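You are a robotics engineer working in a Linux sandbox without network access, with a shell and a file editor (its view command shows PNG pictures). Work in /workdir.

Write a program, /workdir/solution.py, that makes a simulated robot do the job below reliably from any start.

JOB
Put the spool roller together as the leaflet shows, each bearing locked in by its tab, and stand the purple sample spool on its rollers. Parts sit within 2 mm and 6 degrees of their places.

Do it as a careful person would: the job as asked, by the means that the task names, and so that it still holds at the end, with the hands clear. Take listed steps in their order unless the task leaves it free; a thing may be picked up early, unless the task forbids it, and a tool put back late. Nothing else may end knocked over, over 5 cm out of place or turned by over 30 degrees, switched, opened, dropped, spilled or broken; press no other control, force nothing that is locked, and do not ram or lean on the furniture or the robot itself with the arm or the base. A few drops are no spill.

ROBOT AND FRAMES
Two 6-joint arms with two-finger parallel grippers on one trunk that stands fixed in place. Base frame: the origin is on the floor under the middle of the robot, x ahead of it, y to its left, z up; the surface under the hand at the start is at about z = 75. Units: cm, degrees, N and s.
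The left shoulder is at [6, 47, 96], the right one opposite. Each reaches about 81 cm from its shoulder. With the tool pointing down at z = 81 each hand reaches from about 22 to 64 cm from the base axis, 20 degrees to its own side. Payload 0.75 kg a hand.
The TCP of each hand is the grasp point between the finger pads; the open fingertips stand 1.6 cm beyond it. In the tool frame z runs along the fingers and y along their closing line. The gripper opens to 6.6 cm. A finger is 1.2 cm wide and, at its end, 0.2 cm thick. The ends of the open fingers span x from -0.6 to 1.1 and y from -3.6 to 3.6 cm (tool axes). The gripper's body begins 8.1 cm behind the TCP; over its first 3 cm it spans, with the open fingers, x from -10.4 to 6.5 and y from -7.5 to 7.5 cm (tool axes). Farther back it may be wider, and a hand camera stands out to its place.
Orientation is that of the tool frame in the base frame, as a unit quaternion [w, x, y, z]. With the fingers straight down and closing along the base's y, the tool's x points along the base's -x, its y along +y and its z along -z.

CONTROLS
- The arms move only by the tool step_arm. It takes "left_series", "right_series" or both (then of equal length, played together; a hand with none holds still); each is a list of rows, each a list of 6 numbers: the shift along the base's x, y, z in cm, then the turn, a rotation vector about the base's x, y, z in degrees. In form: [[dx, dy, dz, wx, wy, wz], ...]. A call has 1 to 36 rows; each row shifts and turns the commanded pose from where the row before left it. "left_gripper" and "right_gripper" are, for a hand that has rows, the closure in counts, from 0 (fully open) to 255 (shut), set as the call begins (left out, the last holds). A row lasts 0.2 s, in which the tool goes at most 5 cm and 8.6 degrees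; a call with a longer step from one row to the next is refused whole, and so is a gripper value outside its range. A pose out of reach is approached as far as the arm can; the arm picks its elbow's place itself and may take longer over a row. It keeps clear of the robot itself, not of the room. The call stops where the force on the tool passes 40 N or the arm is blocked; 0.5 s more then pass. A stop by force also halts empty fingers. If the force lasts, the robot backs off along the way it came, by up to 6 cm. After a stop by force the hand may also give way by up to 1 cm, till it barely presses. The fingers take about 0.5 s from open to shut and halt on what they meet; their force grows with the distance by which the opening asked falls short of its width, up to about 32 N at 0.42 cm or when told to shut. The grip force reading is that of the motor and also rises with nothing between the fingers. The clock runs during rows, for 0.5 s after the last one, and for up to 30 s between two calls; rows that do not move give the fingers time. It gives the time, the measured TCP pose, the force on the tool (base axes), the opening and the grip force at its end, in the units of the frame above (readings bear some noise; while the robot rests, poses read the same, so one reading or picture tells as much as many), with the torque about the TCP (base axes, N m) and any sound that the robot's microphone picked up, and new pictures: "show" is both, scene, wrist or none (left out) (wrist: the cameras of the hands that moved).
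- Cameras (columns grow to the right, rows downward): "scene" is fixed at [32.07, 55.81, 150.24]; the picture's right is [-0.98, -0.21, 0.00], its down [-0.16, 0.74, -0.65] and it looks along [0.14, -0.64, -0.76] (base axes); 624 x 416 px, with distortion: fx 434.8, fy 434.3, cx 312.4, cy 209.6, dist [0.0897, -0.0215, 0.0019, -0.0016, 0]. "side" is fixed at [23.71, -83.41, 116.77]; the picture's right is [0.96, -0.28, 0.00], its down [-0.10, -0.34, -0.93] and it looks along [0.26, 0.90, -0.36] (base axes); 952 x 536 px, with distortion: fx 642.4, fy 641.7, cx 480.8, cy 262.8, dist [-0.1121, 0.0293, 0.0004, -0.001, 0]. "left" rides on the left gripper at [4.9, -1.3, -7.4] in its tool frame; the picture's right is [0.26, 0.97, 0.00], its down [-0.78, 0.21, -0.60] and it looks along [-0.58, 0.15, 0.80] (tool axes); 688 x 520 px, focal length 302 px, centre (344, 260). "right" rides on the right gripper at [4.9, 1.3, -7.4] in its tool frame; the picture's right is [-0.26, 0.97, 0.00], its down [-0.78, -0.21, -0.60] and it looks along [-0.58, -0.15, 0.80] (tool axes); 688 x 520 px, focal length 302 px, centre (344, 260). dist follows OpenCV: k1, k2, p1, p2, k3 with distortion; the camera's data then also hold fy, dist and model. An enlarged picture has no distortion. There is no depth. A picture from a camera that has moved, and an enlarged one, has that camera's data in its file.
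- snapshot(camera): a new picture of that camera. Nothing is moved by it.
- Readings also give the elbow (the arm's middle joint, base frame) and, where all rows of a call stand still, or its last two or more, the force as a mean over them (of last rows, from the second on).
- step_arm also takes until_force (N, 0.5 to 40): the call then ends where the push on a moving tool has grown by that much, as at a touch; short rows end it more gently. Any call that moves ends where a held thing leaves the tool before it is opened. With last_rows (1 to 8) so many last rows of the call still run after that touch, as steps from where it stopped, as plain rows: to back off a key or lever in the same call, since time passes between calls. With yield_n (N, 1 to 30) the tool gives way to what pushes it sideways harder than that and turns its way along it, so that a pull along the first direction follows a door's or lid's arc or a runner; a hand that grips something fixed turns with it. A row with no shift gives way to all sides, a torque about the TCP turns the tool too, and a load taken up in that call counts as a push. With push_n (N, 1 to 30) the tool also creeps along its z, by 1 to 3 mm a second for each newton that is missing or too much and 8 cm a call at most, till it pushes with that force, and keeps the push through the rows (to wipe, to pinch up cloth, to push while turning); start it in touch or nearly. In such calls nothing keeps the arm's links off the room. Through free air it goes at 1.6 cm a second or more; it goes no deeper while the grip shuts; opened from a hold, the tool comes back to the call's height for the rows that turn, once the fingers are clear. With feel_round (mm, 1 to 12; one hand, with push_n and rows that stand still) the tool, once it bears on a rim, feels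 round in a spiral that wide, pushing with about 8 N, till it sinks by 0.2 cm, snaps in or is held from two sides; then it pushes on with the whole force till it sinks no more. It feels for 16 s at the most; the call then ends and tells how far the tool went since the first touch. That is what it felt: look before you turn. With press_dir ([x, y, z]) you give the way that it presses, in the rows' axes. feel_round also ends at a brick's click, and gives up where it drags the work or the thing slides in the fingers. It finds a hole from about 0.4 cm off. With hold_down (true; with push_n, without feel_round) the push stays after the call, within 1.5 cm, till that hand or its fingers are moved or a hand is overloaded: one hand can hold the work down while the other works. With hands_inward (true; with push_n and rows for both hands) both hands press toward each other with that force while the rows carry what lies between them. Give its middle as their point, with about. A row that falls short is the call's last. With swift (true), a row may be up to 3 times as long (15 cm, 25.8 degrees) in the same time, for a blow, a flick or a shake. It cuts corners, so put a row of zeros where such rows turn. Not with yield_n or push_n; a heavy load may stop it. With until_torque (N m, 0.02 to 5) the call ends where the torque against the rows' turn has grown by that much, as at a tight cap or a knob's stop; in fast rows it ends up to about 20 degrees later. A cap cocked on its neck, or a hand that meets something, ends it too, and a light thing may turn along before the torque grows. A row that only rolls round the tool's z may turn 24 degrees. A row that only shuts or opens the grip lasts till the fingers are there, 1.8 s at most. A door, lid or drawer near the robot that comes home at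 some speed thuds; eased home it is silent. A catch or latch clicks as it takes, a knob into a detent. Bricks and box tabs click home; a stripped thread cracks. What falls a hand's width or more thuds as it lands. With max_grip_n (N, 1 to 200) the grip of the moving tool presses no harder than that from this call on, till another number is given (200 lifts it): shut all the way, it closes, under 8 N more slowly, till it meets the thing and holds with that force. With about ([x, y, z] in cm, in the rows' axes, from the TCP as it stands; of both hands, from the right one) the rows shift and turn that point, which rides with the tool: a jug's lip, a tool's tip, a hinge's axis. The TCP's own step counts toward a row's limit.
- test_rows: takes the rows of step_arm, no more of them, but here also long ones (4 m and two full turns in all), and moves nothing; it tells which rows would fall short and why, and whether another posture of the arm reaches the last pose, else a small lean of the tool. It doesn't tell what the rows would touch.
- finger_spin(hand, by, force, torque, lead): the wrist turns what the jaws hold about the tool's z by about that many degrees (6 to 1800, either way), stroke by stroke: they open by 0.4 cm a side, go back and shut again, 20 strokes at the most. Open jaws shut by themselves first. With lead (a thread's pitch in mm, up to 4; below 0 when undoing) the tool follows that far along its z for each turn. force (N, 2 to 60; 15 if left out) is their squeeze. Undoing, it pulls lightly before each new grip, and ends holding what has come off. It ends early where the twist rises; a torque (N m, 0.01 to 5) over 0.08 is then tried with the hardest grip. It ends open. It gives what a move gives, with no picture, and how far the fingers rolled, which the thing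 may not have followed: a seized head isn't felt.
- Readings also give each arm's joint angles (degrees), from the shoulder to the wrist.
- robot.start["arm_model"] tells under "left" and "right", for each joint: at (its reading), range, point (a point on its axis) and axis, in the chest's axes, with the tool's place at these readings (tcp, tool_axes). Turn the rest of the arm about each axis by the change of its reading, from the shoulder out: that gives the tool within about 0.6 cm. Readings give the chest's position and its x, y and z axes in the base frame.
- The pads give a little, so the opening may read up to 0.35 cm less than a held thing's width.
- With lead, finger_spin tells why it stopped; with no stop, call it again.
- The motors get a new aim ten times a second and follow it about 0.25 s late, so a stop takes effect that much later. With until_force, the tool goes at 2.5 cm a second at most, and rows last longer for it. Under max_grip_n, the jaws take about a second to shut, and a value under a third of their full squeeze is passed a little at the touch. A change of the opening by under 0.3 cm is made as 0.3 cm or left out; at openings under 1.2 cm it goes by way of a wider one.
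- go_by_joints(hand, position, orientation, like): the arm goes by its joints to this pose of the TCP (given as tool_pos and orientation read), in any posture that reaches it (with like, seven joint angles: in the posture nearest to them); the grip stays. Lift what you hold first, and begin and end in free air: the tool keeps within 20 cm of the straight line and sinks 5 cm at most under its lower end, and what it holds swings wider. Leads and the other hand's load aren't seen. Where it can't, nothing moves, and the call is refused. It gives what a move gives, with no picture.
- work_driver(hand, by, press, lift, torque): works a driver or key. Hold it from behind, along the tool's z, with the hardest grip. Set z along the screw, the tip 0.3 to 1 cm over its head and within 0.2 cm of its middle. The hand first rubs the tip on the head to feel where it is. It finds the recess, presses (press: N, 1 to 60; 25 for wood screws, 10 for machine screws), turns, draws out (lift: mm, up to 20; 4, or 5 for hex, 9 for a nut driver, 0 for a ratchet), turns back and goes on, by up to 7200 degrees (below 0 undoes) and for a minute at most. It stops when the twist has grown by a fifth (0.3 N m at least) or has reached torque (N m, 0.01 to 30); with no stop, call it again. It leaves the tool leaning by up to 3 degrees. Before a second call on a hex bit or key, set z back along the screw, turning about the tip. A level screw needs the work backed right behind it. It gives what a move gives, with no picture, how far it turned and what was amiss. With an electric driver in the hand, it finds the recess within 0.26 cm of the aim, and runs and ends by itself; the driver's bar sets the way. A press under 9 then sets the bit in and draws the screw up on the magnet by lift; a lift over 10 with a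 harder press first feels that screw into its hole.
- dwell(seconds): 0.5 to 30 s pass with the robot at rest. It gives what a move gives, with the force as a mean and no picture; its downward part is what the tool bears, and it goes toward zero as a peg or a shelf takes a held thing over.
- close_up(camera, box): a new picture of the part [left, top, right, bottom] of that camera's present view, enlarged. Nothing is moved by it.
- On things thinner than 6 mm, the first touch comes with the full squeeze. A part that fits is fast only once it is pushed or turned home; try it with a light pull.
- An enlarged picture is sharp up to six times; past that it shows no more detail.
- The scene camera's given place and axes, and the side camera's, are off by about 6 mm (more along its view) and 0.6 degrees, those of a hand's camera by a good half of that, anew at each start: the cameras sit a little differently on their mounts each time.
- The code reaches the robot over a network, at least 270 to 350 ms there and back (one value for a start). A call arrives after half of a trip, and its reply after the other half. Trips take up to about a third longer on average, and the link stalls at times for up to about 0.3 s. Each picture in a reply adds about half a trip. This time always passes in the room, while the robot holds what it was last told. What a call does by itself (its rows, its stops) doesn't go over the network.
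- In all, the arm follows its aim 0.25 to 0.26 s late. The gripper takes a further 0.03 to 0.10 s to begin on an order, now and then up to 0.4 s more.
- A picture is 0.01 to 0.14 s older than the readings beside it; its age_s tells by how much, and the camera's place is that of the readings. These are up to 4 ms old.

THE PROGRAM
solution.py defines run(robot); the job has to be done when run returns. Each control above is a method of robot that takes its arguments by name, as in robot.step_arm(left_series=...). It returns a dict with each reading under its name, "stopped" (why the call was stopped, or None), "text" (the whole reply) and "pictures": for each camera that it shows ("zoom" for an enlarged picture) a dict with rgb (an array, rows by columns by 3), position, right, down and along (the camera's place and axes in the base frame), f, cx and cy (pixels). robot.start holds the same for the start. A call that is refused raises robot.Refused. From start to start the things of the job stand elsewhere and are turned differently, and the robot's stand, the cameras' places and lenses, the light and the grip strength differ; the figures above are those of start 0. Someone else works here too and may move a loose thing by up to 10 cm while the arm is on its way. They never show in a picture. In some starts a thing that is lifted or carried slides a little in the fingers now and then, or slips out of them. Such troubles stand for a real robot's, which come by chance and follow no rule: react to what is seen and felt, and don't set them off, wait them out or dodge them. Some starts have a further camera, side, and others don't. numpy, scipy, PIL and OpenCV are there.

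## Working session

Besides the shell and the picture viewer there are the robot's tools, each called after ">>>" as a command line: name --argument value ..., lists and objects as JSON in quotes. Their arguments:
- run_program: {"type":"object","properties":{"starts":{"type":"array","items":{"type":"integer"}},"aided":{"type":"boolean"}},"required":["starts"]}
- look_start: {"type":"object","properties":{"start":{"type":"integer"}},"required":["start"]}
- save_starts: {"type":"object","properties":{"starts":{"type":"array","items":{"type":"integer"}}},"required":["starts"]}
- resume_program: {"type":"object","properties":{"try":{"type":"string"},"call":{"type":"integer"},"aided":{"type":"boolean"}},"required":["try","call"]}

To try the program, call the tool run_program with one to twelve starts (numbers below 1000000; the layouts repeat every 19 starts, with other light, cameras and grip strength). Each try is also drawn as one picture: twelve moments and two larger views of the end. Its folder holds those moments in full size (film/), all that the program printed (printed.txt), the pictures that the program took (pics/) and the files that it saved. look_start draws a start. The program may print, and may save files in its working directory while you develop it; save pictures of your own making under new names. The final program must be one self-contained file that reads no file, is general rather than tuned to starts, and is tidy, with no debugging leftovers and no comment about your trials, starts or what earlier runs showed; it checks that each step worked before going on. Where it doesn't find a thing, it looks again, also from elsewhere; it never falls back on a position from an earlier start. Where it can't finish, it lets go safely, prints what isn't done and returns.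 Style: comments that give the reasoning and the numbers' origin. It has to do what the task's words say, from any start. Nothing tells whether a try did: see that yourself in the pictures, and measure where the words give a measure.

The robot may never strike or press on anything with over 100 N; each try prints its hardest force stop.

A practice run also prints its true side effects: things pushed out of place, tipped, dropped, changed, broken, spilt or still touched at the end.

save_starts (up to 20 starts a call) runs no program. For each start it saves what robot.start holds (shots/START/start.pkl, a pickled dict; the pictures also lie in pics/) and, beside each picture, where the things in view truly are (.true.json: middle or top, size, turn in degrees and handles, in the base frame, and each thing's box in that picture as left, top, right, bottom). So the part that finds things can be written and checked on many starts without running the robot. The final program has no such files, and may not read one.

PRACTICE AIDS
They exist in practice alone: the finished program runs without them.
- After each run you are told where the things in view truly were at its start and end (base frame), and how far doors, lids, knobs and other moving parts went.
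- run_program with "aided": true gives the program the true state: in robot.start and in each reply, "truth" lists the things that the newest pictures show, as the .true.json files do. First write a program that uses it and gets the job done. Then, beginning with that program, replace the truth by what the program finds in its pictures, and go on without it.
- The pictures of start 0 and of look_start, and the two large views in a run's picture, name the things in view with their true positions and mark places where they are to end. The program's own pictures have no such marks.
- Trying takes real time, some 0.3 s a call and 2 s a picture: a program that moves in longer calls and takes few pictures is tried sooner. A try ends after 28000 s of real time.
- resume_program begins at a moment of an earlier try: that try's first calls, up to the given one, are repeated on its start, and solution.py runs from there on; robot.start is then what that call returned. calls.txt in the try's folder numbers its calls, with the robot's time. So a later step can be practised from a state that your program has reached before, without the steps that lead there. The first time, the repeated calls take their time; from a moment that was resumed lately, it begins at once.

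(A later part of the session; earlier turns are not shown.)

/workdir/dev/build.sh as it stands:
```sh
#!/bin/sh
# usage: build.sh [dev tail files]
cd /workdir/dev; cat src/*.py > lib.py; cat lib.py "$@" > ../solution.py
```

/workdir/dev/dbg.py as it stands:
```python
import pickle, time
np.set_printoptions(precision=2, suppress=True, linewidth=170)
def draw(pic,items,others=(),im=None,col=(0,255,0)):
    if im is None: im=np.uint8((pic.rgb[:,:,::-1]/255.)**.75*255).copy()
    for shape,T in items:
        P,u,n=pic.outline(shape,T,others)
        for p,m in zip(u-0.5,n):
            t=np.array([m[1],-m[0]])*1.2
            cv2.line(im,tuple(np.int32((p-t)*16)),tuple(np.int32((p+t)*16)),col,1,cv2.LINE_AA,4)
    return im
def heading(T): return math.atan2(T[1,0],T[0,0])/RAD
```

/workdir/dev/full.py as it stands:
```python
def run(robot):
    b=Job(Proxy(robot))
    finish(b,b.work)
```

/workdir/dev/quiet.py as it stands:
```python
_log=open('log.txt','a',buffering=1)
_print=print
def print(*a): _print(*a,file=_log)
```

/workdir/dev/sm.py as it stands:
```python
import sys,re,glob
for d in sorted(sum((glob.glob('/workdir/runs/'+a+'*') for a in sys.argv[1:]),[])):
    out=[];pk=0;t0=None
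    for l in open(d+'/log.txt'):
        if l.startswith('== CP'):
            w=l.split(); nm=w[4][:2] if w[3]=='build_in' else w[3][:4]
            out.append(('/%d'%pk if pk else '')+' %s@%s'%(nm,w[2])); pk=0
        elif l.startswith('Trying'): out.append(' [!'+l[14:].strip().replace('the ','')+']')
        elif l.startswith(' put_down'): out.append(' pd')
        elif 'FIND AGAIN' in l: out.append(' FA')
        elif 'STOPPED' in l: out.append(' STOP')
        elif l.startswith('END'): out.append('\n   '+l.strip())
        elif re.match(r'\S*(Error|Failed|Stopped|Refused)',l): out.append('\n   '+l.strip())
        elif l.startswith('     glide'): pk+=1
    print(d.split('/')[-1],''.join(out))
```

```bash
cd /workdir/runs; sed 's/  */ /g; s/\[ /[/g' 039_start127/log.txt | cut -c1-260 | head -120
```

```text
== CP 149 build_in frame t 0 cpu 0 pics 0
 look frame True [47.25 -14.5 77.9 ] [0.02 -0.07 0.01 0.1 -0.01 0.07] sp 0.01 sh 0.91 vw 0.97 col 0.92 p001_look_frame
 take 155 right frame cost 1.7 w 1.13 gap 2.33 lean 0 [47.25 -14.5 77.9 ]
 last look 0.78 p002_lastlook
 shut 1.06
 took gap 1.06 miss [0.14 0. -0.13 0. -0.13 0. ]
 hold 167 True [-0.08 -0.18 -0.09 1.94 0.04 -0.06] raw [-0.11 -0.19 -0.04 1.94 0.05 -0.05] lean 0 sp 0.00 sh 0.94 vw 0.63 col 0.66 p003_hold
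 assembly 169 right True [0.07 -0.03 0.02 0.13 0.05 -0.01] z 75.01 whole 0.90 sp 0.21 sh 0.89 vw 0.53 col 1.00 p004_asm
 end_in 170
 glide 172 [-0.55 0.13 1.49 0.18 5.22 -0.13] F [-0.8 -1.4 1.1]
 truth [('roller', [44.0, 0.0, 75.7], -90.0, 0, [75.0, 76.4]), ('side f', [44.0, 4.3, 77.9], 90.0, 0, [75.4, 80.4]), ('side f', [44.3, -4.6, 79.3], -90.0, 5, [76.4, 82.3])]
 mine base [43.8 -0.09 75.66] 0.1 frame [44.13 -4.55 79.39] 180.0 [-5.18 0.1 57.06]
 glide 174 [-0.5 -0.07 1.4 -0.27 5.08 0.11] F [-3. -2.2 5.5]
 truth [('roller', [44.0, 0.0, 75.7], -90.0, 0, [75.0, 76.4]), ('side f', [44.0, 4.3, 77.9], 90.0, 0, [75.4, 80.4]), ('side f', [44.4, -4.5, 79.3], -90.0, 4, [76.4, 82.2])]
 mine base [43.8 -0.09 75.66] 0.1 frame [44.09 -4.38 79.3 ] -179.8 [-5.04 -0.34 57.07]
 press 176 [-0.43 0.06 1.34 -0.03 4.86 0.11] F [-2.7 -3. 2.2]
 glide 178 [-0.39 0.1 1.42 -0.15 4.97 0.01] F [2.8 2.2 -0.9]
 truth [('roller', [44.0, 0.0, 75.7], -90.0, 0, [75.0, 76.4]), ('side f', [44.0, 4.3, 77.9], 90.0, 0, [75.4, 80.4]), ('side f', [44.3, -4.7, 79.3], -90.0, 4, [76.4, 82.2])]
 mine base [43.8 -0.09 75.66] 0.1 frame [43.98 -4.55 79.32] -179.9 [-4.93 -0.23 57.08]
 glide 180 [-0.64 -0.14 1.4 -0.51 5.42 0.02] F [-1.8 -1.6 4.8]
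 truth [('roller', [44.0, 0.0, 75.7], -90.0, 0, [75.0, 76.4]), ('side f', [44.0, 4.3, 77.9], 90.0, 0, [75.4, 80.4]), ('side f', [44.5, -4.5, 79.3], -90.0, 4, [76.4, 82.1])]
 mine base [43.8 -0.09 75.66] 0.1 frame [44.21 -4.31 79.29] -179.9 [-5.38 -0.59 57.04]
 press 182 [-0.72 -0.15 1.28 -0.64 5.75 0.05] F [5.6 5.4 5.2]
 glide 184 [-0.72 -0.41 1.96 -0.62 5.54 0.08] F [-1.8 -1.8 1.5]
 truth [('roller', [44.0, 0.0, 75.7], -90.0, 0, [75.0, 76.4]), ('side f', [44.0, 4.3, 77.9], 90.0, 0, [75.4, 80.4]), ('side f', [44.6, -4.2, 79.8], -90.0, 3, [77.1, 82.6])]
 mine base [43.8 -0.09 75.66] 0.1 frame [44.29 -4.06 79.85] -179.9 [-5.5 -0.69 57.03]
 glide 187 [-0.47 -0.06 1.73 -0.17 5.34 -0.36] F [-2.9 -5. -0.1]
 truth [('roller', [44.0, 0.0, 75.7], -90.0, 0, [75.0, 76.4]), ('side f', [44.0, 4.3, 77.9], 90.0, 0, [75.4, 80.4]), ('side f', [44.3, -4.5, 79.6], -90.0, 3, [76.9, 82.4])]
 mine base [43.8 -0.09 75.66] 0.1 frame [44.04 -4.38 79.63] 179.7 [-5.3 -0.26 57.05]
 glide 189 [-0.48 -0.11 1.24 -0.41 5.43 -0.08] F [3.1 2. 8.5]
 truth [('roller', [44.0, 0.0, 75.7], -90.0, 0, [75.0, 76.4]), ('side f', [44.0, 4.3, 77.9], 90.0, 0, [75.4, 80.4]), ('side f', [44.3, -4.5, 79.1], -90.0, 3, [76.4, 81.9])]
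 mine base [43.8 -0.09 75.66] 0.1 frame [44.04 -4.34 79.13] -180.0 [-5.39 -0.49 57.04]
 press 191 [-0.46 -0.07 1.24 -0.42 5.54 -0.06] F [4.8 3.8 6.9]
 glide 193 [-0.12 0.33 1.28 0.43 4.65 0.12] F [-5. -5.4 0.2]
 truth [('roller', [44.0, 0.0, 75.7], -90.0, 0, [75.0, 76.4]), ('side f', [44.0, 4.3, 77.9], 90.0, 0, [75.4, 80.4]), ('side f', [44.0, -4.9, 79.2], -90.0, 3, [76.5, 81.8])]
 mine base [43.8 -0.09 75.66] 0.1 frame [43.72 -4.74 79.19] -179.8 [-4.61 0.36 57.11]
 glide 196 [-0.49 -0.24 1.65 -0.38 5.07 0.43] F [0.5 0.9 0.8]
 truth [('roller', [44.0, 0.0, 75.7], -90.0, 0, [75.0, 76.4]), ('side f', [44.0, 4.3, 77.9], 90.0, 0, [75.4, 80.4]), ('side f', [44.3, -4.4, 79.5], -90.0, 2, [76.8, 82.2])]
 mine base [43.8 -0.09 75.66] 0.1 frame [44.08 -4.21 79.55] -179.5 [-5.03 -0.43 57.07]
 glide 199 [-0.43 -0.03 1.72 -0.03 4.98 0.08] F [-0.7 -0.1 0.9]
 truth [('roller', [44.0, 0.0, 75.7], -90.0, 0, [75.0, 76.4]), ('side f', [44.0, 4.3, 77.9], 90.0, 0, [75.4, 80.4]), ('side f', [44.3, -4.5, 79.6], -90.0, 2, [76.9, 82.3])]
 mine base [43.8 -0.09 75.66] 0.1 frame [44.02 -4.41 79.62] -179.8 [-4.94 -0.1 57.08]
 glide 201 [-0.5 -0.07 1.2 -0.16 5.08 0.12] F [1.5 2.3 5.9]
 truth [('roller', [44.0, 0.0, 75.7], -90.0, 0, [75.0, 76.4]), ('side f', [44.0, 4.3, 77.9], 90.0, 0, [75.4, 80.4]), ('side f', [44.3, -4.5, 79.1], -90.0, 2, [76.4, 81.8])]
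 mine base [43.8 -0.09 75.66] 0.1 frame [44.09 -4.37 79.1 ] -179.8 [-5.04 -0.22 57.07]
 press 203 [-0.52 -0.06 1.21 -0.16 5.2 0.13] F [4.3 4.9 7.2]
 hold 205 True [-0.25 0.09 0.02 -1.4 -3.22 0.15] raw [-0.26 0.09 0.04 -1.41 -3.23 0.15] lean 2 sp 0.00 sh 0.92 vw 0.66 col 0.82 p005_hold
 assembly 207 right True [-0.02 -0.03 -0.02 0.15 -0.01 -0.09] z 74.99 whole 0.88 sp 0.39 sh 0.91 vw 0.59 col 1.00 p006_asm
 glide 210 [-0.64 0.31 1.64 -0.07 5.01 -0.19] F [0.9 0.1 0.4]
 truth [('roller', [44.0, 0.0, 75.7], -90.0, 0, [75.0, 76.4]), ('side f', [44.0, 4.3, 77.9], 90.0, 0, [75.4, 80.4]), ('side f', [44.5, -4.9, 79.5], -90.0, 5, [76.5, 82.4])]
 mine base [43.77 -0.12 75.64] 0.0 frame [44.2 -4.79 79.5 ] 179.8 [-4.98 -0.3 57.08]
 glide 213 [-0.57 0.25 1.67 -0.31 5.22 -0.04] F [1.1 0.4 0.6]
 truth [('roller', [44.0, 0.0, 75.7], -90.0, 0, [75.0, 76.4]), ('side f', [44.0, 4.3, 77.9], 90.0, 0, [75.4, 80.4]), ('side f', [44.5, -4.8, 79.5], -90.0, 5, [76.6, 82.5])]
 mine base [43.77 -0.12 75.64] 0.0 frame [44.12 -4.74 79.53] 179.9 [-5.19 -0.53 57.06]
 glide 215 [-0.7 0.05 1.48 -0.54 5.32 0.09] F [1.2 0.8 9.1]
 truth [('roller', [44.0, 0.0, 75.7], -90.0, 0, [75.0, 76.4]), ('side f', [44.0, 4.3, 77.9], 90.0, 0, [75.4, 80.4]), ('side f', [44.6, -4.7, 79.3], -90.0, 5, [76.4, 82.3])]
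 mine base [43.77 -0.12 75.64] 0.0 frame [44.25 -4.55 79.34] -179.9 [-5.29 -0.75 57.05]
 press 217 [-0.68 0.08 1.48 -0.54 5.32 0.09] F [1.8 1.8 4.9]
 glide 219 [-0.51 -0.19 1.56 0.04 5.14 0.01] F [-0.3 -1. -0.5]
 truth [('roller', [44.0, 0.0, 75.7], -90.0, 0, [75.0, 76.4]), ('side f', [44.0, 4.3, 77.9], 90.0, 0, [75.4, 80.4]), ('side f', [44.4, -4.4, 79.4], -90.0, 5, [76.5, 82.4])]
 mine base [43.77 -0.12 75.64] 0.0 frame [44.06 -4.28 79.43] -180.0 [-5.12 -0.18 57.07]
 glide 221 [-0.48 -0.3 0.99 -0.2 5.24 0.18] F [0.2 0. 0.7]
 truth [('roller', [44.0, 0.0, 75.7], -90.0, 0, [75.0, 76.4]), ('side f', [44.0, 4.3, 77.9], 90.0, 0, [75.4, 80.4]), ('side f', [44.4, -4.3, 78.8], -90.0, 5, [75.9, 81.8])]
 mine base [43.77 -0.12 75.64] 0.0 frame [44.03 -4.18 78.86] -179.8 [-5.21 -0.42 57.06]
 lean 223 [0.28 -0.19 0.71 0.26 4.46 -0.16] F [1.5 -0.5 -2.8]
 lean 224 [0.27 -0.19 0.79 0.29 4.11 0.16] F [-4. -6.6 -0.6]
 lean 225 [0.27 -0.23 0.6 0.09 1.67 -0.15] F [-3.9 -5.6 0.3]
 lean 226 [0.29 -0.21 0.24 0.19 0.16 0.14] F [-3.4 -6.4 0.6]
 seat 226
 glide 227 [0.35 -0.23 0.03 -0.04 -0.09 -0.06] F [1. 0.7 8.9]
 truth [('roller', [43.8, -0.1, 75.7], -90.0, 0, [75.0, 76.4]), ('side f', [43.8, 4.2, 77.9], 90.0, 0, [75.4, 80.4]), ('side f', [43.8, -4.4, 77.9], -90.0, 0, [75.4, 80.4])]
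 mine base [43.77 -0.12 75.64] 0.0 frame [43.42 -4.23 77.91] 180.0 [0.11 -0.26 57.3 ]
 assembly 233 right True [-0.27 -0.09 0. -0.18 -0.04 -0.16] z 75.00 whole 0.94 sp 0.63 sh 0.99 vw 0.46 col 1.00 p007_asm
 sits 234 right frame True [-0.07 -0.05 0.11 -0.25 0.42 -0.03] sp 0.03 sh 0.91 vw 1.00 col 1.00 p008_sits
```

```bash
cd /workdir/dev; ./build.sh dbg.py quiet.py dev.py full.py; cp -r src src_bak10
```

```text
(no output)
```

>>> run_program --starts '[136,137,138,139,140,141,142,143,144,145,146,147]'

```text
start 136: the program ran to its end; ended at 1388 s after 670 calls; force stops 0; side effects: none; picture: runs/040_start136/film.png
truly, at the start (base frame, cm): roller base middle [36.0, -3.9, 75.7], turned -88.0 degrees; side frame middle [32.6, 10.0, 77.9], turned 94.0 degrees; roller middle [38.1, 18.7, 76.7], turned -86.0 degrees; small bearing middle [27.2, 14.9, 76.5], turned -86.0 degrees; locking tab middle [26.3, 19.7, 77.2], turned -86.0 degrees; small bearing middle [32.2, 15.3, 76.5], turned -86.0 degrees; locking tab middle [31.8, 20.1, 77.2], turned -86.0 degrees; side frame middle [31.8, -19.2, 77.9], turned -90.0 degrees; roller middle [38.3, -26.5, 76.7], turned -177.0 degrees; small bearing middle [26.8, -24.5, 76.5], turned -90.0 degrees; locking tab middle [26.3, -29.3, 77.2], turned -90.0 degrees; small bearing middle [31.0, -22.9, 76.5], turned 93.0 degrees; locking tab middle [35.0, -34.5, 75.9], turned -26.0 degrees; filament guide middle [31.1, 30.2, 77.7], turned -86.0 degrees; sample spool middle [31.9, -40.3, 82.0], turned -90.0 degrees; spool tray middle [31.8, -31.5, 75.6], turned -90.0 degrees
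truly, at the end (base frame, cm): roller base middle [35.9, -3.8, 75.7], turned -87.0 degrees; side frame middle [35.7, 0.5, 77.9], turned 93.0 degrees; roller middle [39.0, -3.6, 78.8], turned -87.0 degrees; small bearing middle [38.8, 0.1, 78.8], turned 93.0 degrees; locking tab middle [32.7, 0.4, 80.0], turned -87.0 degrees; small bearing middle [32.7, -0.2, 78.8], turned 93.0 degrees; locking tab middle [38.7, 0.7, 80.0], turned -87.0 degrees; side frame middle [36.2, -8.1, 77.9], turned -87.0 degrees; roller middle [32.9, -4.0, 78.8], turned -87.0 degrees; small bearing middle [39.1, -7.5, 78.8], turned 93.0 degrees; locking tab middle [33.2, -8.3, 80.0], turned -87.0 degrees; small bearing middle [33.1, -7.8, 78.8], turned -87.0 degrees; locking tab middle [39.2, -8.0, 80.0], turned 93.0 degrees; filament guide middle [30.3, -4.1, 77.7], turned 93.0 degrees; sample spool middle [36.0, -3.8, 85.5], turned 93.0 degrees; spool tray middle [31.9, -31.5, 75.6], turned -90.0 degrees
truly, parts that move: insert press knob slides from 0 (shut) to 75 (open) mm: -0 at the start, -0 to -0 on the way, -0 at the end

start 137: the program ran to its end; ended at 1526 s after 714 calls; force stops 0; side effects: none; picture: runs/040_start137/film.png
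truly, at the start (base frame, cm): roller base middle [45.1, -7.2, 75.7], turned 81.0 degrees; side frame middle [45.9, 6.6, 77.9], turned 93.0 degrees; roller middle [51.7, 15.3, 76.7], turned -87.0 degrees; small bearing middle [40.7, 11.7, 76.5], turned -87.0 degrees; locking tab middle [39.9, 16.5, 77.2], turned -87.0 degrees; small bearing middle [45.7, 12.0, 76.5], turned -87.0 degrees; locking tab middle [45.4, 16.8, 77.2], turned -87.0 degrees; side frame middle [48.1, -25.0, 77.9], turned -93.0 degrees; roller middle [55.9, -32.1, 76.7], turned -83.0 degrees; small bearing middle [42.8, -30.1, 76.5], turned -93.0 degrees; locking tab middle [41.5, -38.6, 75.9], turned -63.0 degrees; small bearing middle [49.7, -33.0, 76.5], turned -144.0 degrees; locking tab middle [46.3, -39.2, 75.9], turned 132.0 degrees; filament guide middle [44.9, 27.0, 77.7], turned -87.0 degrees; sample spool middle [47.0, -46.1, 82.0], turned -93.0 degrees; roller tray middle [45.3, 19.0, 75.6], turned -87.0 degrees
truly, at the end (base frame, cm): roller base middle [41.9, -7.5, 75.7], turned -91.0 degrees; side frame middle [42.0, -3.1, 77.9], turned 89.0 degrees; roller middle [38.9, -7.4, 78.8], turned -90.0 degrees; small bearing middle [45.0, -3.6, 78.8], turned -91.0 degrees; locking tab middle [44.9, -3.1, 80.0], turned -91.0 degrees; small bearing middle [39.0, -3.5, 78.8], turned -91.0 degrees; locking tab middle [39.0, -3.0, 80.0], turned -91.0 degrees; side frame middle [41.9, -11.7, 77.9], turned -91.0 degrees; roller middle [45.0, -7.4, 78.8], turned 90.0 degrees; small bearing middle [38.9, -11.3, 78.8], turned 89.0 degrees; locking tab middle [44.9, -11.9, 80.0], turned 89.0 degrees; small bearing middle [44.9, -11.3, 78.8], turned 89.0 degrees; locking tab middle [38.9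, -11.8, 80.0], turned 89.0 degrees; filament guide middle [36.3, -7.4, 77.7], turned -90.0 degrees; sample spool middle [41.9, -7.4, 85.5], turned -91.0 degrees; spool tray middle [47.3, -37.3, 75.6], turned -93.0 degrees

start 138: the program ran to its end; ended at 1494 s after 712 calls; force stops 0; side effects: none; picture: runs/040_start138/film.png
truly, at the start (base frame, cm): roller base middle [41.5, -13.9, 75.7], turned -107.0 degrees; side frame middle [43.7, 0.8, 77.9], turned 89.0 degrees; roller middle [50.0, 9.0, 76.7], turned -91.0 degrees; small bearing middle [38.7, 6.2, 76.5], turned -91.0 degrees; locking tab middle [38.4, 11.0, 77.2], turned -91.0 degrees; small bearing middle [43.7, 6.1, 76.5], turned -91.0 degrees; locking tab middle [43.9, 10.9, 77.2], turned -91.0 degrees; side frame middle [41.0, -29.1, 77.9], turned -87.0 degrees; roller middle [47.6, -37.2, 76.7], turned -87.0 degrees; small bearing middle [36.2, -34.7, 76.5], turned -87.0 degrees; locking tab middle [36.0, -39.5, 77.2], turned -87.0 degrees; small bearing middle [41.2, -34.4, 76.5], turned -87.0 degrees; locking tab middle [41.5, -39.2, 77.2], turned -87.0 degrees; filament guide middle [44.1, 21.1, 77.7], turned -91.0 degrees; sample spool middle [42.1, -50.2, 82.0], turned -87.0 degrees; spool tray middle [41.6, -41.4, 75.6], turned -87.0 degrees
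truly, at the end (base frame, cm): roller base middle [37.7, -12.5, 75.7], turned -92.0 degrees; side frame middle [37.5, -16.8, 77.9], turned -92.0 degrees; roller middle [34.6, -12.5, 78.8], turned -92.0 degrees; small bearing middle [40.6, -16.5, 78.8], turned -92.0 degrees; locking tab middle [40.8, -8.3, 80.0], turned -92.0 degrees; small bearing middle [40.8, -8.8, 78.8], turned -92.0 degrees; locking tab middle [34.8, -8.1, 80.0], turned -92.0 degrees; side frame middle [37.8, -8.2, 77.9], turned 88.0 degrees; roller middle [40.7, -12.6, 78.8], turned 88.0 degrees; small bearing middle [34.8, -8.6, 78.8], turned -92.0 degrees; locking tab middle [34.5, -16.8, 80.0], turned -92.0 degrees; small bearing middle [34.5, -16.3, 78.8], turned 88.0 degrees; locking tab middle [40.5, -17.0, 80.0], turned 88.0 degrees; filament guide middle [32.1, -12.3, 77.7], turned -92.0 degrees; sample spool middle [37.7, -12.4, 85.5], turned -92.0 degrees; spool tray middle [41.6, -41.4, 75.6], turned -87.0 degrees

start 139: the program ran to its end; ended at 1692 s after 827 calls; force stops 0; side effects: none; picture: runs/040_start139/film.png
truly, at the start (base frame, cm): roller base middle [52.9, -3.5, 75.7], turned 178.0 degrees; side frame middle [46.8, 10.2, 77.9], turned 89.0 degrees; roller middle [53.1, 18.5, 76.7], turned -91.0 degrees; small bearing middle [41.9, 15.7, 76.5], turned -91.0 degrees; locking tab middle [41.5, 20.5, 77.2], turned -91.0 degrees; small bearing middle [46.9, 15.6, 76.5], turned -91.0 degrees; locking tab middle [47.0, 20.4, 77.2], turned -91.0 degrees; side frame middle [46.8, -19.2, 77.9], turned -90.0 degrees; roller middle [53.0, -27.5, 76.7], turned -90.0 degrees; small bearing middle [40.9, -22.7, 76.5], turned 144.0 degrees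; locking tab middle [41.3, -29.3, 77.2], turned -90.0 degrees; small bearing middle [46.8, -24.5, 76.5], turned -90.0 degrees; locking tab middle [44.3, -32.5, 75.9], turned -76.0 degrees; filament guide middle [47.1, 30.6, 77.7], turned -91.0 degrees; sample spool middle [46.9, -40.3, 82.0], turned -90.0 degrees; roller tray middle [47.0, 22.6, 75.6], turned -91.0 degrees
truly, at the end (base frame, cm): roller base middle [43.7, -3.2, 75.7], turned -92.0 degrees; side frame middle [43.8, 1.1, 77.9], turned 88.0 degrees; roller middle [40.6, -3.0, 78.8], turned -92.0 degrees; small bearing middle [46.8, 0.5, 78.8], turned -92.0 degrees; locking tab middle [46.9, 1.1, 80.0], turned -92.0 degrees; small bearing middle [40.8, 0.8, 78.8], turned -92.0 degrees; locking tab middle [40.9, 1.3, 80.0], turned -92.0 degrees; side frame middle [43.5, -7.5, 77.9], turned -92.0 degrees; roller middle [46.7, -3.2, 78.8], turned -92.0 degrees; small bearing middle [40.5, -6.9, 78.8], turned -92.0 degrees; locking tab middle [46.5, -7.6, 80.0], turned -92.0 degrees; small bearing middle [46.5, -7.1, 78.8], turned 88.0 degrees; locking tab middle [40.5, -7.4, 80.0], turned 88.0 degrees; filament guide middle [38.1, -3.0, 77.7], turned -91.0 degrees; sample spool middle [43.7, -2.9, 85.5], turned -92.0 degrees; spool tray middle [46.9, -31.5, 75.6], turned -90.0 degrees

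start 140: the program ran to its end; ended at 2079 s after 996 calls; force stops 0; side effects: none; picture: runs/040_start140/film.png
truly, at the start (base frame, cm): roller base middle [50.1, -4.6, 75.7], turned 72.0 degrees; side frame middle [51.7, 10.5, 77.9], turned 95.0 degrees; roller middle [57.1, 19.3, 76.7], turned -85.0 degrees; small bearing middle [46.2, 15.4, 76.5], turned -85.0 degrees; locking tab middle [45.3, 20.1, 77.2], turned -85.0 degrees; small bearing middle [51.2, 15.8, 76.5], turned -85.0 degrees; locking tab middle [50.8, 20.6, 77.2], turned -85.0 degrees; side frame middle [51.8, -19.2, 77.9], turned -90.0 degrees; roller middle [58.0, -27.5, 76.7], turned -90.0 degrees; small bearing middle [46.8, -26.6, 76.5], turned 52.0 degrees; locking tab middle [46.3, -29.3, 77.2], turned -90.0 degrees; small bearing middle [53.6, -24.6, 76.5], turned 1.0 degrees; locking tab middle [53.7, -30.4, 76.3], turned 121.0 degrees; filament guide middle [49.9, 30.8, 77.7], turned -85.0 degrees; sample spool middle [51.9, -40.3, 82.0], turned -90.0 degrees; roller tray middle [50.6, 22.8, 75.6], turned -85.0 degrees
truly, at the end (base frame, cm): roller base middle [47.9, -2.8, 75.7], turned -88.0 degrees; side frame middle [47.8, 1.6, 77.9], turned 92.0 degrees; roller middle [50.9, -2.6, 78.8], turned -88.0 degrees; small bearing middle [50.8, 1.2, 78.8], turned -88.0 degrees; locking tab middle [50.8, 1.7, 80.0], turned -88.0 degrees; small bearing middle [44.8, 1.0, 78.8], turned -88.0 degrees; locking tab middle [44.8, 1.5, 80.0], turned -88.0 degrees; side frame middle [48.0, -7.1, 77.9], turned -88.0 degrees; roller middle [44.9, -2.8, 78.8], turned 92.0 degrees; small bearing middle [51.0, -6.5, 78.8], turned -88.0 degrees; locking tab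 middle [45.0, -7.2, 80.0], turned -88.0 degrees; small bearing middle [45.0, -6.7, 78.8], turned 92.0 degrees; locking tab middle [51.0, -7.0, 80.0], turned 92.0 degrees; filament guide middle [42.3, -2.9, 77.7], turned -88.0 degrees; sample spool middle [47.9, -2.5, 85.5], turned 92.0 degrees; spool tray middle [51.8, -31.5, 75.6], turned -90.0 degrees

start 141: the program ran to its end; ended at 1477 s after 704 calls; force stops 0; side effects: none; picture: runs/040_start141/film.png
truly, at the start (base frame, cm): roller base middle [43.4, -0.5, 75.7], turned -92.0 degrees; side frame middle [34.6, 12.4, 77.9], turned 91.0 degrees; roller middle [40.7, 20.9, 76.7], turned -89.0 degrees; small bearing middle [29.5, 17.7, 76.5], turned -89.0 degrees; locking tab middle [28.9, 22.4, 77.2], turned -89.0 degrees; small bearing middle [34.5, 17.8, 76.5], turned -89.0 degrees; locking tab middle [34.4, 22.6, 77.2], turned -89.0 degrees; side frame middle [36.8, -14.2, 77.9], turned -90.0 degrees; roller middle [43.0, -22.5, 76.7], turned -90.0 degrees; small bearing middle [31.8, -19.5, 76.5], turned -90.0 degrees; locking tab middle [31.3, -24.3, 77.2], turned -90.0 degrees; small bearing middle [39.3, -20.9, 76.5], turned 76.0 degrees; locking tab middle [33.9, -29.0, 75.9], turned 159.0 degrees; filament guide middle [34.2, 32.7, 77.7], turned -89.0 degrees; sample spool middle [36.9, -35.3, 82.0], turned -90.0 degrees; spool tray middle [36.8, -26.5, 75.6], turned -90.0 degrees
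truly, at the end (base frame, cm): roller base middle [34.7, 0.4, 75.7], turned -89.0 degrees; side frame middle [34.7, 4.7, 77.9], turned 91.0 degrees; roller middle [31.7, 0.4, 78.8], turned -89.0 degrees; small bearing middle [37.7, 4.3, 78.8], turned 91.0 degrees; locking tab middle [31.7, 4.7, 80.0], turned -89.0 degrees; small bearing middle [31.7, 4.2, 78.8], turned 91.0 degrees; locking tab middle [37.7, 4.8, 80.0], turned -89.0 degrees; side frame middle [34.8, -3.9, 77.9], turned -89.0 degrees; roller middle [37.8, 0.5, 78.8], turned 91.0 degrees; small bearing middle [31.8, -3.5, 78.8], turned 91.0 degrees; locking tab middle [31.8, -4.0, 80.0], turned -89.0 degrees; small bearing middle [37.8, -3.3, 78.8], turned -89.0 degrees; locking tab middle [37.8, -3.8, 80.0], turned 91.0 degrees; filament guide middle [29.1, 0.3, 77.7], turned -89.0 degrees; sample spool middle [34.7, 0.4, 85.5], turned 91.0 degrees; spool tray middle [36.5, -26.5, 75.6], turned -89.0 degrees
truly, parts that move: insert press knob slides from 0 (shut) to 75 (open) mm: -0 at the start, -0 to -0 on the way, -0 at the end

start 142: the program ran to its end; ended at 1375 s after 659 calls; force stops 0; side effects: none; picture: runs/040_start142/film.png
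truly, at the start (base frame, cm): roller base middle [35.3, -0.3, 75.7], turned -85.0 degrees; side frame middle [32.7, 12.9, 77.9], turned 88.0 degrees; roller middle [39.1, 21.0, 76.7], turned -92.0 degrees; small bearing middle [27.8, 18.4, 76.5], turned -92.0 degrees; locking tab middle [27.5, 23.2, 77.2], turned -92.0 degrees; small bearing middle [32.8, 18.2, 76.5], turned -92.0 degrees; locking tab middle [33.0, 23.0, 77.2], turned -92.0 degrees; side frame middle [32.0, -15.2, 77.9], turned -91.0 degrees; roller middle [38.1, -23.6, 76.7], turned -91.0 degrees; small bearing middle [26.9, -20.4, 76.5], turned -91.0 degrees; locking tab middle [26.3, -25.2, 77.2], turned -91.0 degrees; small bearing middle [31.9, -20.5, 76.5], turned -91.0 degrees; locking tab middle [31.8, -25.3, 77.2], turned -91.0 degrees; filament guide middle [33.3, 33.2, 77.7], turned -92.0 degrees; sample spool middle [31.7, -36.3, 82.0], turned -91.0 degrees; roller tray middle [33.0, 25.2, 75.6], turned -92.0 degrees
truly, at the end (base frame, cm): roller base middle [35.3, -0.6, 75.7], turned -85.0 degrees; side frame middle [34.9, 3.6, 77.9], turned 95.0 degrees; roller middle [38.4, -0.4, 78.8], turned -85.0 degrees; small bearing middle [32.0, 2.9, 78.8], turned 95.0 degrees; locking tab middle [32.0, 3.4, 80.0], turned -85.0 degrees; small bearing middle [38.0, 3.4, 78.8], turned -85.0 degrees; locking tab middle [37.9, 4.0, 80.0], turned -85.0 degrees; side frame middle [35.7, -5.0, 77.9], turned -85.0 degrees; roller middle [32.3, -1.0, 78.8], turned 95.0 degrees; small bearing middle [38.7, -4.2, 78.8], turned 95.0 degrees; locking tab middle [38.7, -4.7, 80.0], turned -85.0 degrees; locking tab middle [32.7, -5.3, 80.0], turned 95.0 degrees; filament guide middle [29.7, -1.2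, 77.7], turned 95.0 degrees; sample spool middle [35.4, -0.9, 85.5], turned 95.0 degrees; spool tray middle [31.9, -27.4, 75.6], turned -92.0 degrees; roller tray middle [33.1, 26.3, 75.6], turned -89.0 degrees
truly, parts that move: insert press knob slides from 0 (shut) to 75 (open) mm: -0 at the start, -0 to -0 on the way, -0 at the end

start 143: the program ran to its end; ended at 1446 s after 704 calls; force stops 0; side effects: none; picture: runs/040_start143/film.png
truly, at the start (base frame, cm): roller base middle [52.9, -7.8, 75.7], turned 165.0 degrees; side frame middle [48.6, 7.3, 77.9], turned 90.0 degrees; roller middle [54.7, 15.7, 76.7], turned -90.0 degrees; small bearing middle [43.5, 12.6, 76.5], turned -90.0 degrees; locking tab middle [43.0, 17.4, 77.2], turned -90.0 degrees; small bearing middle [48.5, 12.6, 76.5], turned -90.0 degrees; locking tab middle [48.5, 17.4, 77.2], turned -90.0 degrees; side frame middle [46.8, -24.2, 77.9], turned -90.0 degrees; roller middle [53.0, -32.5, 76.7], turned -90.0 degrees; small bearing middle [41.8, -29.5, 76.5], turned -90.0 degrees; locking tab middle [41.3, -34.3, 77.2], turned -90.0 degrees; small bearing middle [46.8, -29.5, 76.5], turned -90.0 degrees; locking tab middle [46.8, -34.3, 77.2], turned -90.0 degrees; filament guide middle [48.5, 27.6, 77.7], turned -90.0 degrees; sample spool middle [46.7, -46.3, 82.0], turned -86.0 degrees; spool tray middle [46.8, -36.5, 75.6], turned -90.0 degrees
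truly, at the end (base frame, cm): roller base middle [42.9, -7.5, 75.7], turned -90.0 degrees; side frame middle [42.9, -3.2, 77.9], turned 90.0 degrees; roller middle [39.8, -7.4, 78.8], turned -91.0 degrees; small bearing middle [45.9, -3.7, 78.8], turned -90.0 degrees; locking tab middle [45.9, -3.1, 80.0], turned -90.0 degrees; small bearing middle [39.9, -3.7, 78.8], turned -90.0 degrees; locking tab middle [39.8, -3.1, 80.0], turned -90.0 degrees; side frame middle [42.8, -11.8, 77.9], turned -90.0 degrees; roller middle [45.9, -7.4, 78.8], turned 90.0 degrees; small bearing middle [39.8, -11.3, 78.8], turned -90.0 degrees; locking tab middle [39.8, -11.9, 80.0], turned -90.0 degrees; locking tab middle [45.8, -11.9, 80.0], turned 90.0 degrees; filament guide middle [37.3, -7.4, 77.7], turned -91.0 degrees; sample spool middle [42.8, -7.6, 85.5], turned -90.0 degrees; spool tray middle [46.9, -36.5, 75.6], turned -91.0 degrees; roller tray middle [48.4, 19.6, 75.6], turned -90.0 degrees

start 144: the program ran to its end; ended at 1514 s after 708 calls; force stops 0; side effects: none; picture: runs/040_start144/film.png
truly, at the start (base frame, cm): roller base middle [55.5, 5.1, 75.7], turned -163.0 degrees; side frame middle [45.4, 19.0, 77.9], turned 90.0 degrees; roller middle [51.7, 27.3, 76.7], turned -90.0 degrees; small bearing middle [40.4, 24.4, 76.5], turned -90.0 degrees; locking tab middle [40.0, 29.2, 77.2], turned -90.0 degrees; small bearing middle [45.4, 24.4, 76.5], turned -90.0 degrees; locking tab middle [45.5, 29.2, 77.2], turned -90.0 degrees; side frame middle [46.8, -9.2, 77.9], turned -90.0 degrees; roller middle [53.0, -17.5, 76.7], turned -90.0 degrees; small bearing middle [41.8, -14.5, 76.5], turned -90.0 degrees; locking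 tab middle [44.4, -23.6, 75.9], turned 140.0 degrees; small bearing middle [46.8, -14.5, 76.5], turned -90.0 degrees; locking tab middle [46.8, -19.3, 77.2], turned -90.0 degrees; filament guide middle [45.5, 39.4, 77.7], turned -90.0 degrees; sample spool middle [46.9, -30.3, 82.0], turned -90.0 degrees; spool tray middle [46.8, -21.5, 75.6], turned -90.0 degrees
truly, at the end (base frame, cm): roller base middle [41.3, 3.2, 75.7], turned -91.0 degrees; side frame middle [41.4, 7.5, 77.9], turned 89.0 degrees; roller middle [38.3, 3.2, 78.8], turned -91.0 degrees; small bearing middle [38.3, 7.1, 78.8], turned -91.0 degrees; locking tab middle [44.3, 7.5, 80.0], turned -91.0 degrees; small bearing middle [44.4, 7.0, 78.8], turned -91.0 degrees; locking tab middle [38.3, 7.6, 80.0], turned -91.0 degrees; side frame middle [41.2, -1.1, 77.9], turned -91.0 degrees; roller middle [44.3, 3.1, 78.8], turned -91.0 degrees; small bearing middle [38.2, -0.6, 78.8], turned 89.0 degrees; locking tab middle [44.2, -1.2, 80.0], turned 89.0 degrees; small bearing middle [44.2, -0.7, 78.8], turned 89.0 degrees; locking tab middle [38.2, -1.1, 80.0], turned 89.0 degrees; filament guide middle [35.6, 3.3, 77.7], turned -91.0 degrees; sample spool middle [41.3, 3.4, 85.5], turned -91.0 degrees; roller tray middle [45.3, 31.3, 75.6], turned -91.0 degrees

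start 145: the program ran to its end; ended at 1792 s after 830 calls; force stops 0; side effects: none; picture: runs/040_start145/film.png
truly, at the start (base frame, cm): roller base middle [35.7, -11.0, 75.7], turned -100.0 degrees; side frame middle [30.8, 4.5, 77.9], turned 91.0 degrees; roller middle [36.8, 13.0, 76.7], turned -89.0 degrees; small bearing middle [25.7, 9.8, 76.5], turned -89.0 degrees; locking tab middle [25.1, 14.6, 77.2], turned -89.0 degrees; small bearing middle [30.7, 9.9, 76.5], turned -89.0 degrees; locking tab middle [30.6, 14.7, 77.2], turned -89.0 degrees; side frame middle [33.1, -25.0, 77.9], turned -93.0 degrees; roller middle [38.9, -33.6, 76.7], turned -93.0 degrees; small bearing middle [27.8, -30.1, 76.5], turned -93.0 degrees; locking tab middle [27.0, -39.7, 75.9], turned 107.0 degrees; small bearing middle [33.0, -37.1, 76.5], turned -137.0 degrees; locking tab middle [35.0, -40.9, 75.9], turned 115.0 degrees; filament guide middle [30.4, 24.9, 77.7], turned -89.0 degrees; sample spool middle [32.2, -46.2, 82.0], turned -93.0 degrees; roller tray middle [30.5, 16.9, 75.6], turned -89.0 degrees
truly, at the end (base frame, cm): roller base middle [33.6, -8.8, 75.7], turned -88.0 degrees; side frame middle [33.7, -13.1, 77.9], turned -88.0 degrees; roller middle [36.6, -8.8, 78.8], turned -88.0 degrees; small bearing middle [36.7, -12.6, 78.8], turned -88.0 degrees; locking tab middle [36.4, -4.4, 80.0], turned 92.0 degrees; small bearing middle [30.4, -5.1, 78.8], turned 92.0 degrees; locking tab middle [30.4, -4.5, 80.0], turned -88.0 degrees; side frame middle [33.5, -4.5, 77.9], turned 92.0 degrees; roller middle [30.5, -9.0, 78.8], turned 92.0 degrees; small bearing middle [30.7, -12.8, 78.8], turned 92.0 degrees; locking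 tab middle [36.7, -13.1, 80.0], turned 92.0 degrees; locking tab middle [30.7, -13.3, 80.0], turned 92.0 degrees; filament guide middle [28.0, -9.0, 77.7], turned -87.0 degrees; sample spool middle [33.6, -8.9, 85.5], turned 92.0 degrees; spool tray middle [32.6, -37.3, 75.6], turned -93.0 degrees; battery cell middle [46.0, 39.0, 75.9], turned 0.0 degrees
truly, parts that move: insert press knob slides from 0 (shut) to 75 (open) mm: -0 at the start, -0 to -0 on the way, -0 at the end; brass insert slides from 0 (shut) to 3 (open) mm: 0 at the start, 0 to 0 on the way, 0 at the end

start 146: the program ran to its end; ended at 1551 s after 731 calls; force stops 0; side effects: none; picture: runs/040_start146/film.png
truly, at the start (base frame, cm): roller base middle [51.1, 0.0, 75.7], turned -95.0 degrees; side frame middle [47.4, 14.3, 77.9], turned 89.0 degrees; roller middle [53.8, 22.5, 76.7], turned -91.0 degrees; small bearing middle [42.5, 19.7, 76.5], turned -91.0 degrees; locking tab middle [42.1, 24.5, 77.2], turned -91.0 degrees; small bearing middle [47.5, 19.6, 76.5], turned -91.0 degrees; locking tab middle [47.6, 24.4, 77.2], turned -91.0 degrees; side frame middle [47.5, -14.4, 77.9], turned -91.0 degrees; roller middle [51.6, -27.9, 76.7], turned 134.0 degrees; small bearing middle [42.4, -19.7, 76.5], turned -91.0 degrees; locking tab middle [41.9, -24.5, 77.2], turned -91.0 degrees; small bearing middle [48.6, -17.6, 76.5], turned -81.0 degrees; locking tab middle [44.6, -30.2, 75.9], turned -178.0 degrees; filament guide middle [47.8, 34.6, 77.7], turned -91.0 degrees; sample spool middle [47.1, -38.9, 82.0], turned 88.0 degrees; spool tray middle [47.3, -26.7, 75.6], turned -91.0 degrees
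truly, at the end (base frame, cm): roller base middle [43.1, -0.1, 75.7], turned -91.0 degrees; side frame middle [43.2, 4.2, 77.9], turned 89.0 degrees; roller middle [40.1, -0.1, 78.8], turned -90.0 degrees; small bearing middle [40.2, 3.8, 78.8], turned -91.0 degrees; locking tab middle [46.2, 4.3, 80.0], turned -91.0 degrees; small bearing middle [46.2, 3.8, 78.8], turned -90.0 degrees; locking tab middle [40.2, 4.3, 80.0], turned -91.0 degrees; side frame middle [43.1, -4.4, 77.9], turned -91.0 degrees; roller middle [46.2, -0.2, 78.8], turned -91.0 degrees; small bearing middle [40.1, -4.0, 78.8], turned -90.0 degrees; locking tab middle [40.1, -4.5, 80.0], turned -91.0 degrees; small bearing middle [46.1, -3.9, 78.8], turned -91.0 degrees; locking tab middle [46.1, -4.5, 80.0], turned 89.0 degrees; filament guide middle [37.6, 0.0, 77.7], turned -90.0 degrees; sample spool middle [43.2, -0.3, 85.5], turned -91.0 degrees; spool tray middle [47.4, -26.8, 75.6], turned -91.0 degrees

start 147: the program ran to its end; ended at 1536 s after 739 calls; force stops 0; side effects: none; picture: runs/040_start147/film.png
truly, at the start (base frame, cm): roller base middle [47.7, -10.5, 75.7], turned -87.0 degrees; side frame middle [46.3, 6.7, 77.9], turned 85.0 degrees; roller middle [53.2, 14.4, 76.7], turned -95.0 degrees; small bearing middle [41.8, 12.5, 76.5], turned -95.0 degrees; locking tab middle [41.7, 17.3, 77.2], turned -95.0 degrees; small bearing middle [46.7, 12.0, 76.5], turned -95.0 degrees; locking tab middle [47.2, 16.8, 77.2], turned -95.0 degrees; side frame middle [47.0, -23.4, 77.9], turned -89.0 degrees; roller middle [53.0, -34.2, 76.7], turned 84.0 degrees; small bearing middle [42.1, -28.8, 76.5], turned -89.0 degrees; locking tab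 middle [41.7, -33.6, 77.2], turned -89.0 degrees; small bearing middle [47.1, -28.7, 76.5], turned -89.0 degrees; locking tab middle [47.8, -39.5, 75.9], turned -109.0 degrees; filament guide middle [48.2, 27.0, 77.7], turned -95.0 degrees; sample spool middle [47.5, -44.5, 82.0], turned -89.0 degrees; roller tray middle [47.4, 19.0, 75.6], turned -95.0 degrees
truly, at the end (base frame, cm): roller base middle [43.0, -7.2, 75.7], turned -89.0 degrees; side frame middle [43.0, -2.8, 77.9], turned 91.0 degrees; roller middle [46.1, -7.1, 78.8], turned -89.0 degrees; small bearing middle [46.0, -3.3, 78.8], turned -89.0 degrees; locking tab middle [40.0, -2.8, 80.0], turned -89.0 degrees; small bearing middle [40.0, -3.4, 78.8], turned -89.0 degrees; locking tab middle [46.0, -2.8, 80.0], turned -89.0 degrees; side frame middle [43.1, -11.5, 77.9], turned -89.0 degrees; roller middle [40.0, -7.2, 78.8], turned -89.0 degrees; small bearing middle [40.1, -11.1, 78.8], turned 91.0 degrees; locking tab middle [46.1, -11.5, 80.0], turned -89.0 degrees; small bearing middle [46.1, -11.0, 78.8], turned 91.0 degrees; locking tab middle [40.1, -11.6, 80.0], turned 91.0 degrees; filament guide middle [37.4, -7.2, 77.7], turned -89.0 degrees; sample spool middle [43.1, -7.1, 85.5], turned 91.0 degrees; spool tray middle [47.8, -35.9, 75.6], turned -89.0 degrees
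```

```bash
cd /workdir/dev; python3 sm.py 040 | cut -c1-700; ls ../runs/040_start140 | grep -v -E '^(p[0-9]|cp_)'
```

```text
040_start136  get_@0 plac@94 fr@94/3 fr@122/3 ro@153/6 ro@185/7 be@218/2 be@248/3 push@287 be@322/1 be@354/1 push@380 ta@422/5 ta@463/5 ta@501/5 ta@541 pd/5 gu@601/3 sp@635/3 None@668 None@668
   END t 1388 cpu 117 calls 670 pics 180 built 15
040_start137  get_@0 plac@97 pd fr@120/3 fr@152/3 ro@184/6 ro@218/7 be@248/1 be@276/2 push@305 be@343/3 be@380/2 push@415 ta@473/5 ta@510/5 ta@553/5 ta@593 pd/5 gu@655/4 sp@686/3 None@713 None@713
   END t 1526 cpu 124 calls 714 pics 186 built 15
040_start138  get_@0 plac@91 pd fr@112/3 fr@145/14 ro@202/6 ro@231 [!roller does not go in]/4 ro@253/6 be@271/1 be@300/2 push@333 be@375/2 be@409/1 push@436 ta@495/5 ta@534/5 ta@570/5 ta@613/5 gu@654/3 sp@683/3 None@711 None@711
   END t 1494 cpu 117 calls 712 pics 178 built 15
040_start139  get_@0 plac@97 pd pd fr@151/5 fr@190/5 ro@228 [!roller does not go down]/6 ro@268/6 ro@292/7 be@328/1 be@358/1 push@391 be@435/2 be@472/1 push@501 ta@574/5 ta@614/5 ta@655/5 ta@694 pd/5 gu@759/3 sp@792/5 None@826 None@826
   END t 1692 cpu 126 calls 827 pics 192 built 15
040_start140  get_@0 plac@131 pd pd STOP [!stopped in row 4 (right hand): held thing left tool; commanded pose is now measured one] FA plac@174 pd fr@196/3 fr@229/4 ro@271/5 ro@304 [!roller does not go in]/4 ro@332/6 be@353/1 be@381/2 push@411 [!a bearing does not go home] push@466 [!a bearing does not go home] push@515 be@553/2 be@585/1 push@615 [!a bearing does not go home] push@673 ta@732/5 ta@777/5 ta@814/5 ta@855 pd/5 gu@935/3 sp@965/3 None@994 None@994
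   END t 2079 cpu 171 calls 996 pics 252 built 15
040_start141  get_@0 plac@90 pd fr@113 [!fingers shut to wrong width for frame] fr@124/3 fr@157 STOP [!stopped in row 6 (right hand): held thing left tool; commanded pose is now measured one] FA fr@173/3 ro@202/6 ro@232/6 be@270/2 be@301/1 push@330 be@369/1 be@399/2 push@429 ta@484/5 ta@518/5 ta@556/5 ta@592/5 gu@633/3 sp@666/3 None@702 None@702
   END t 1477 cpu 124 calls 704 pics 184 built 15
040_start142  get_@0 plac@88 fr@88/8 fr@132/3 ro@165/6 ro@197/6 be@230/1 be@257/1 push@289 be@326/1 be@356/1 push@383 ta@432/5 ta@475/5 ta@511/4 ta@553/5 gu@592/5 sp@621/5 None@657 None@657
   END t 1375 cpu 113 calls 659 pics 171 built 15
040_start143  get_@0 plac@89 pd fr@109/3 fr@143/5 ro@183/6 ro@219/6 be@255/1 be@284/1 push@311 be@362/1 be@392/2 push@426 ta@485/5 ta@524/5 ta@562/5 ta@602/5 gu@648/3 sp@676/3 None@703 None@703
   END t 1446 cpu 113 calls 704 pics 175 built 15
040_start144  get_@0 plac@94 pd fr@120/3 fr@157/3 ro@188/6 ro@225/6 be@260/3 be@295/1 push@324 be@366/2 be@396/2 push@433 ta@488/5 ta@525/5 ta@565/5 ta@605/5 gu@643/3 sp@675/3 None@706 None@706
   END t 1513 cpu 118 calls 708 pics 179 built 15
040_start145  get_@0 plac@107 pd fr@131/3 fr@164/4 ro@206/6 ro@240/6 be@273/1 be@300/1 push@331 be@372/1 be@396 pd FA/2 push@484 ta@536/4 ta@582/5 ta@625/5 ta@668/5 gu@712/12 sp@767 [!spool has slid]/9 sp@812/3 None@828 None@828
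   END t 1792 cpu 169 calls 830 pics 215 built 15
040_start146  get_@0 plac@92 pd fr@118/5 fr@155/5 ro@196/6 ro@227/6 be@260/1 be@288/1 push@321 be@359/2 be@398/1 push@429 ta@486/5 ta@524/5 ta@564/5 ta@602 pd/5 gu@666/3 sp@697/3 None@729 None@729
   END t 1551 cpu 121 calls 731 pics 186 built 15
040_start147  get_@0 plac@91 pd fr@117/5 fr@154/4 ro@187/6 ro@220/6 be@256/2 be@292/1 push@321 be@373/1 be@400/1 push@425 ta@482/5 ta@524/5 ta@560/5 ta@596 pd/5 gu@665/3 sp@698/5 None@737 None@737
   END t 1536 cpu 119 calls 739 pics 184 built 15
calls.txt
film
film.png
log.txt
pics
printed.txt
solution.py
```

```bash
cd /workdir/runs; for d in 040*; do echo $d $(grep "sits.*spool" $d/log.txt | sed 's/  */ /g' | cut -c1-120); done
```

```text
040_start136 sits 668 right spool True [-0.02 -0.04 -0.09 0.22 0. 0.06] sp 0.00 sh 0.97 vw 0.85 col 0.65 p133_sits
040_start137 sits 713 right spool True [ 0.01 -0.05 -0.03 0.05 0. -0.19] sp 0.00 sh 0.95 vw 0.93 col 0.58 p139_sits
040_start138 sits 711 right spool True [ 0.02 0.01 -0.07 0.61 0. 0.14] sp 0.00 sh 0.91 vw 0.94 col 0.61 p132_sits
040_start139 sits 826 right spool True [ 0.07 0.27 -0.1 -0.29 0. -0.02] sp 0.00 sh 0.90 vw 0.91 col 0.73 p144_sits
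040_start140 sits 994 right spool True [ 0. 0.13 -0.11 0.34 0. -0.24] sp 0.00 sh 0.88 vw 0.85 col 0.78 p191_sits
040_start141 sits 702 right spool True [ 0.01 -0.06 -0.05 0.11 0. -0.06] sp 0.00 sh 0.97 vw 0.89 col 0.77 p135_sits
040_start142 sits 657 right spool True [ 0.01 -0.25 -0.05 0.04 0. -0.04] sp 0.00 sh 0.96 vw 0.76 col 0.71 p126_sits
040_start143 sits 703 right spool True [ 0.02 -0.14 -0.06 -0.08 -0. -0.17] sp 0.00 sh 0.97 vw 0.98 col 0.72 p129_sits
040_start144 sits 706 right spool True [ 0.1 0.14 -0.08 0.36 -0. 0.2 ] sp 0.00 sh 0.94 vw 0.76 col 0.72 p133_sits
040_start145 sits 828 right spool True [-0.02 -0.05 -0.08 0.02 -0. 0.05] sp 0.00 sh 1.00 vw 0.78 col 0.71 p156_sits
040_start146 sits 729 right spool True [ 0.03 -0.27 -0.09 0.22 -0. 0.06] sp 0.00 sh 0.97 vw 0.89 col 0.70 p138_sits
040_start147 sits 737 right spool True [-0.03 0.02 -0.11 -0.04 0. -0.1 ] sp 0.00 sh 0.98 vw 0.88 col 0.71 p137_sits
```

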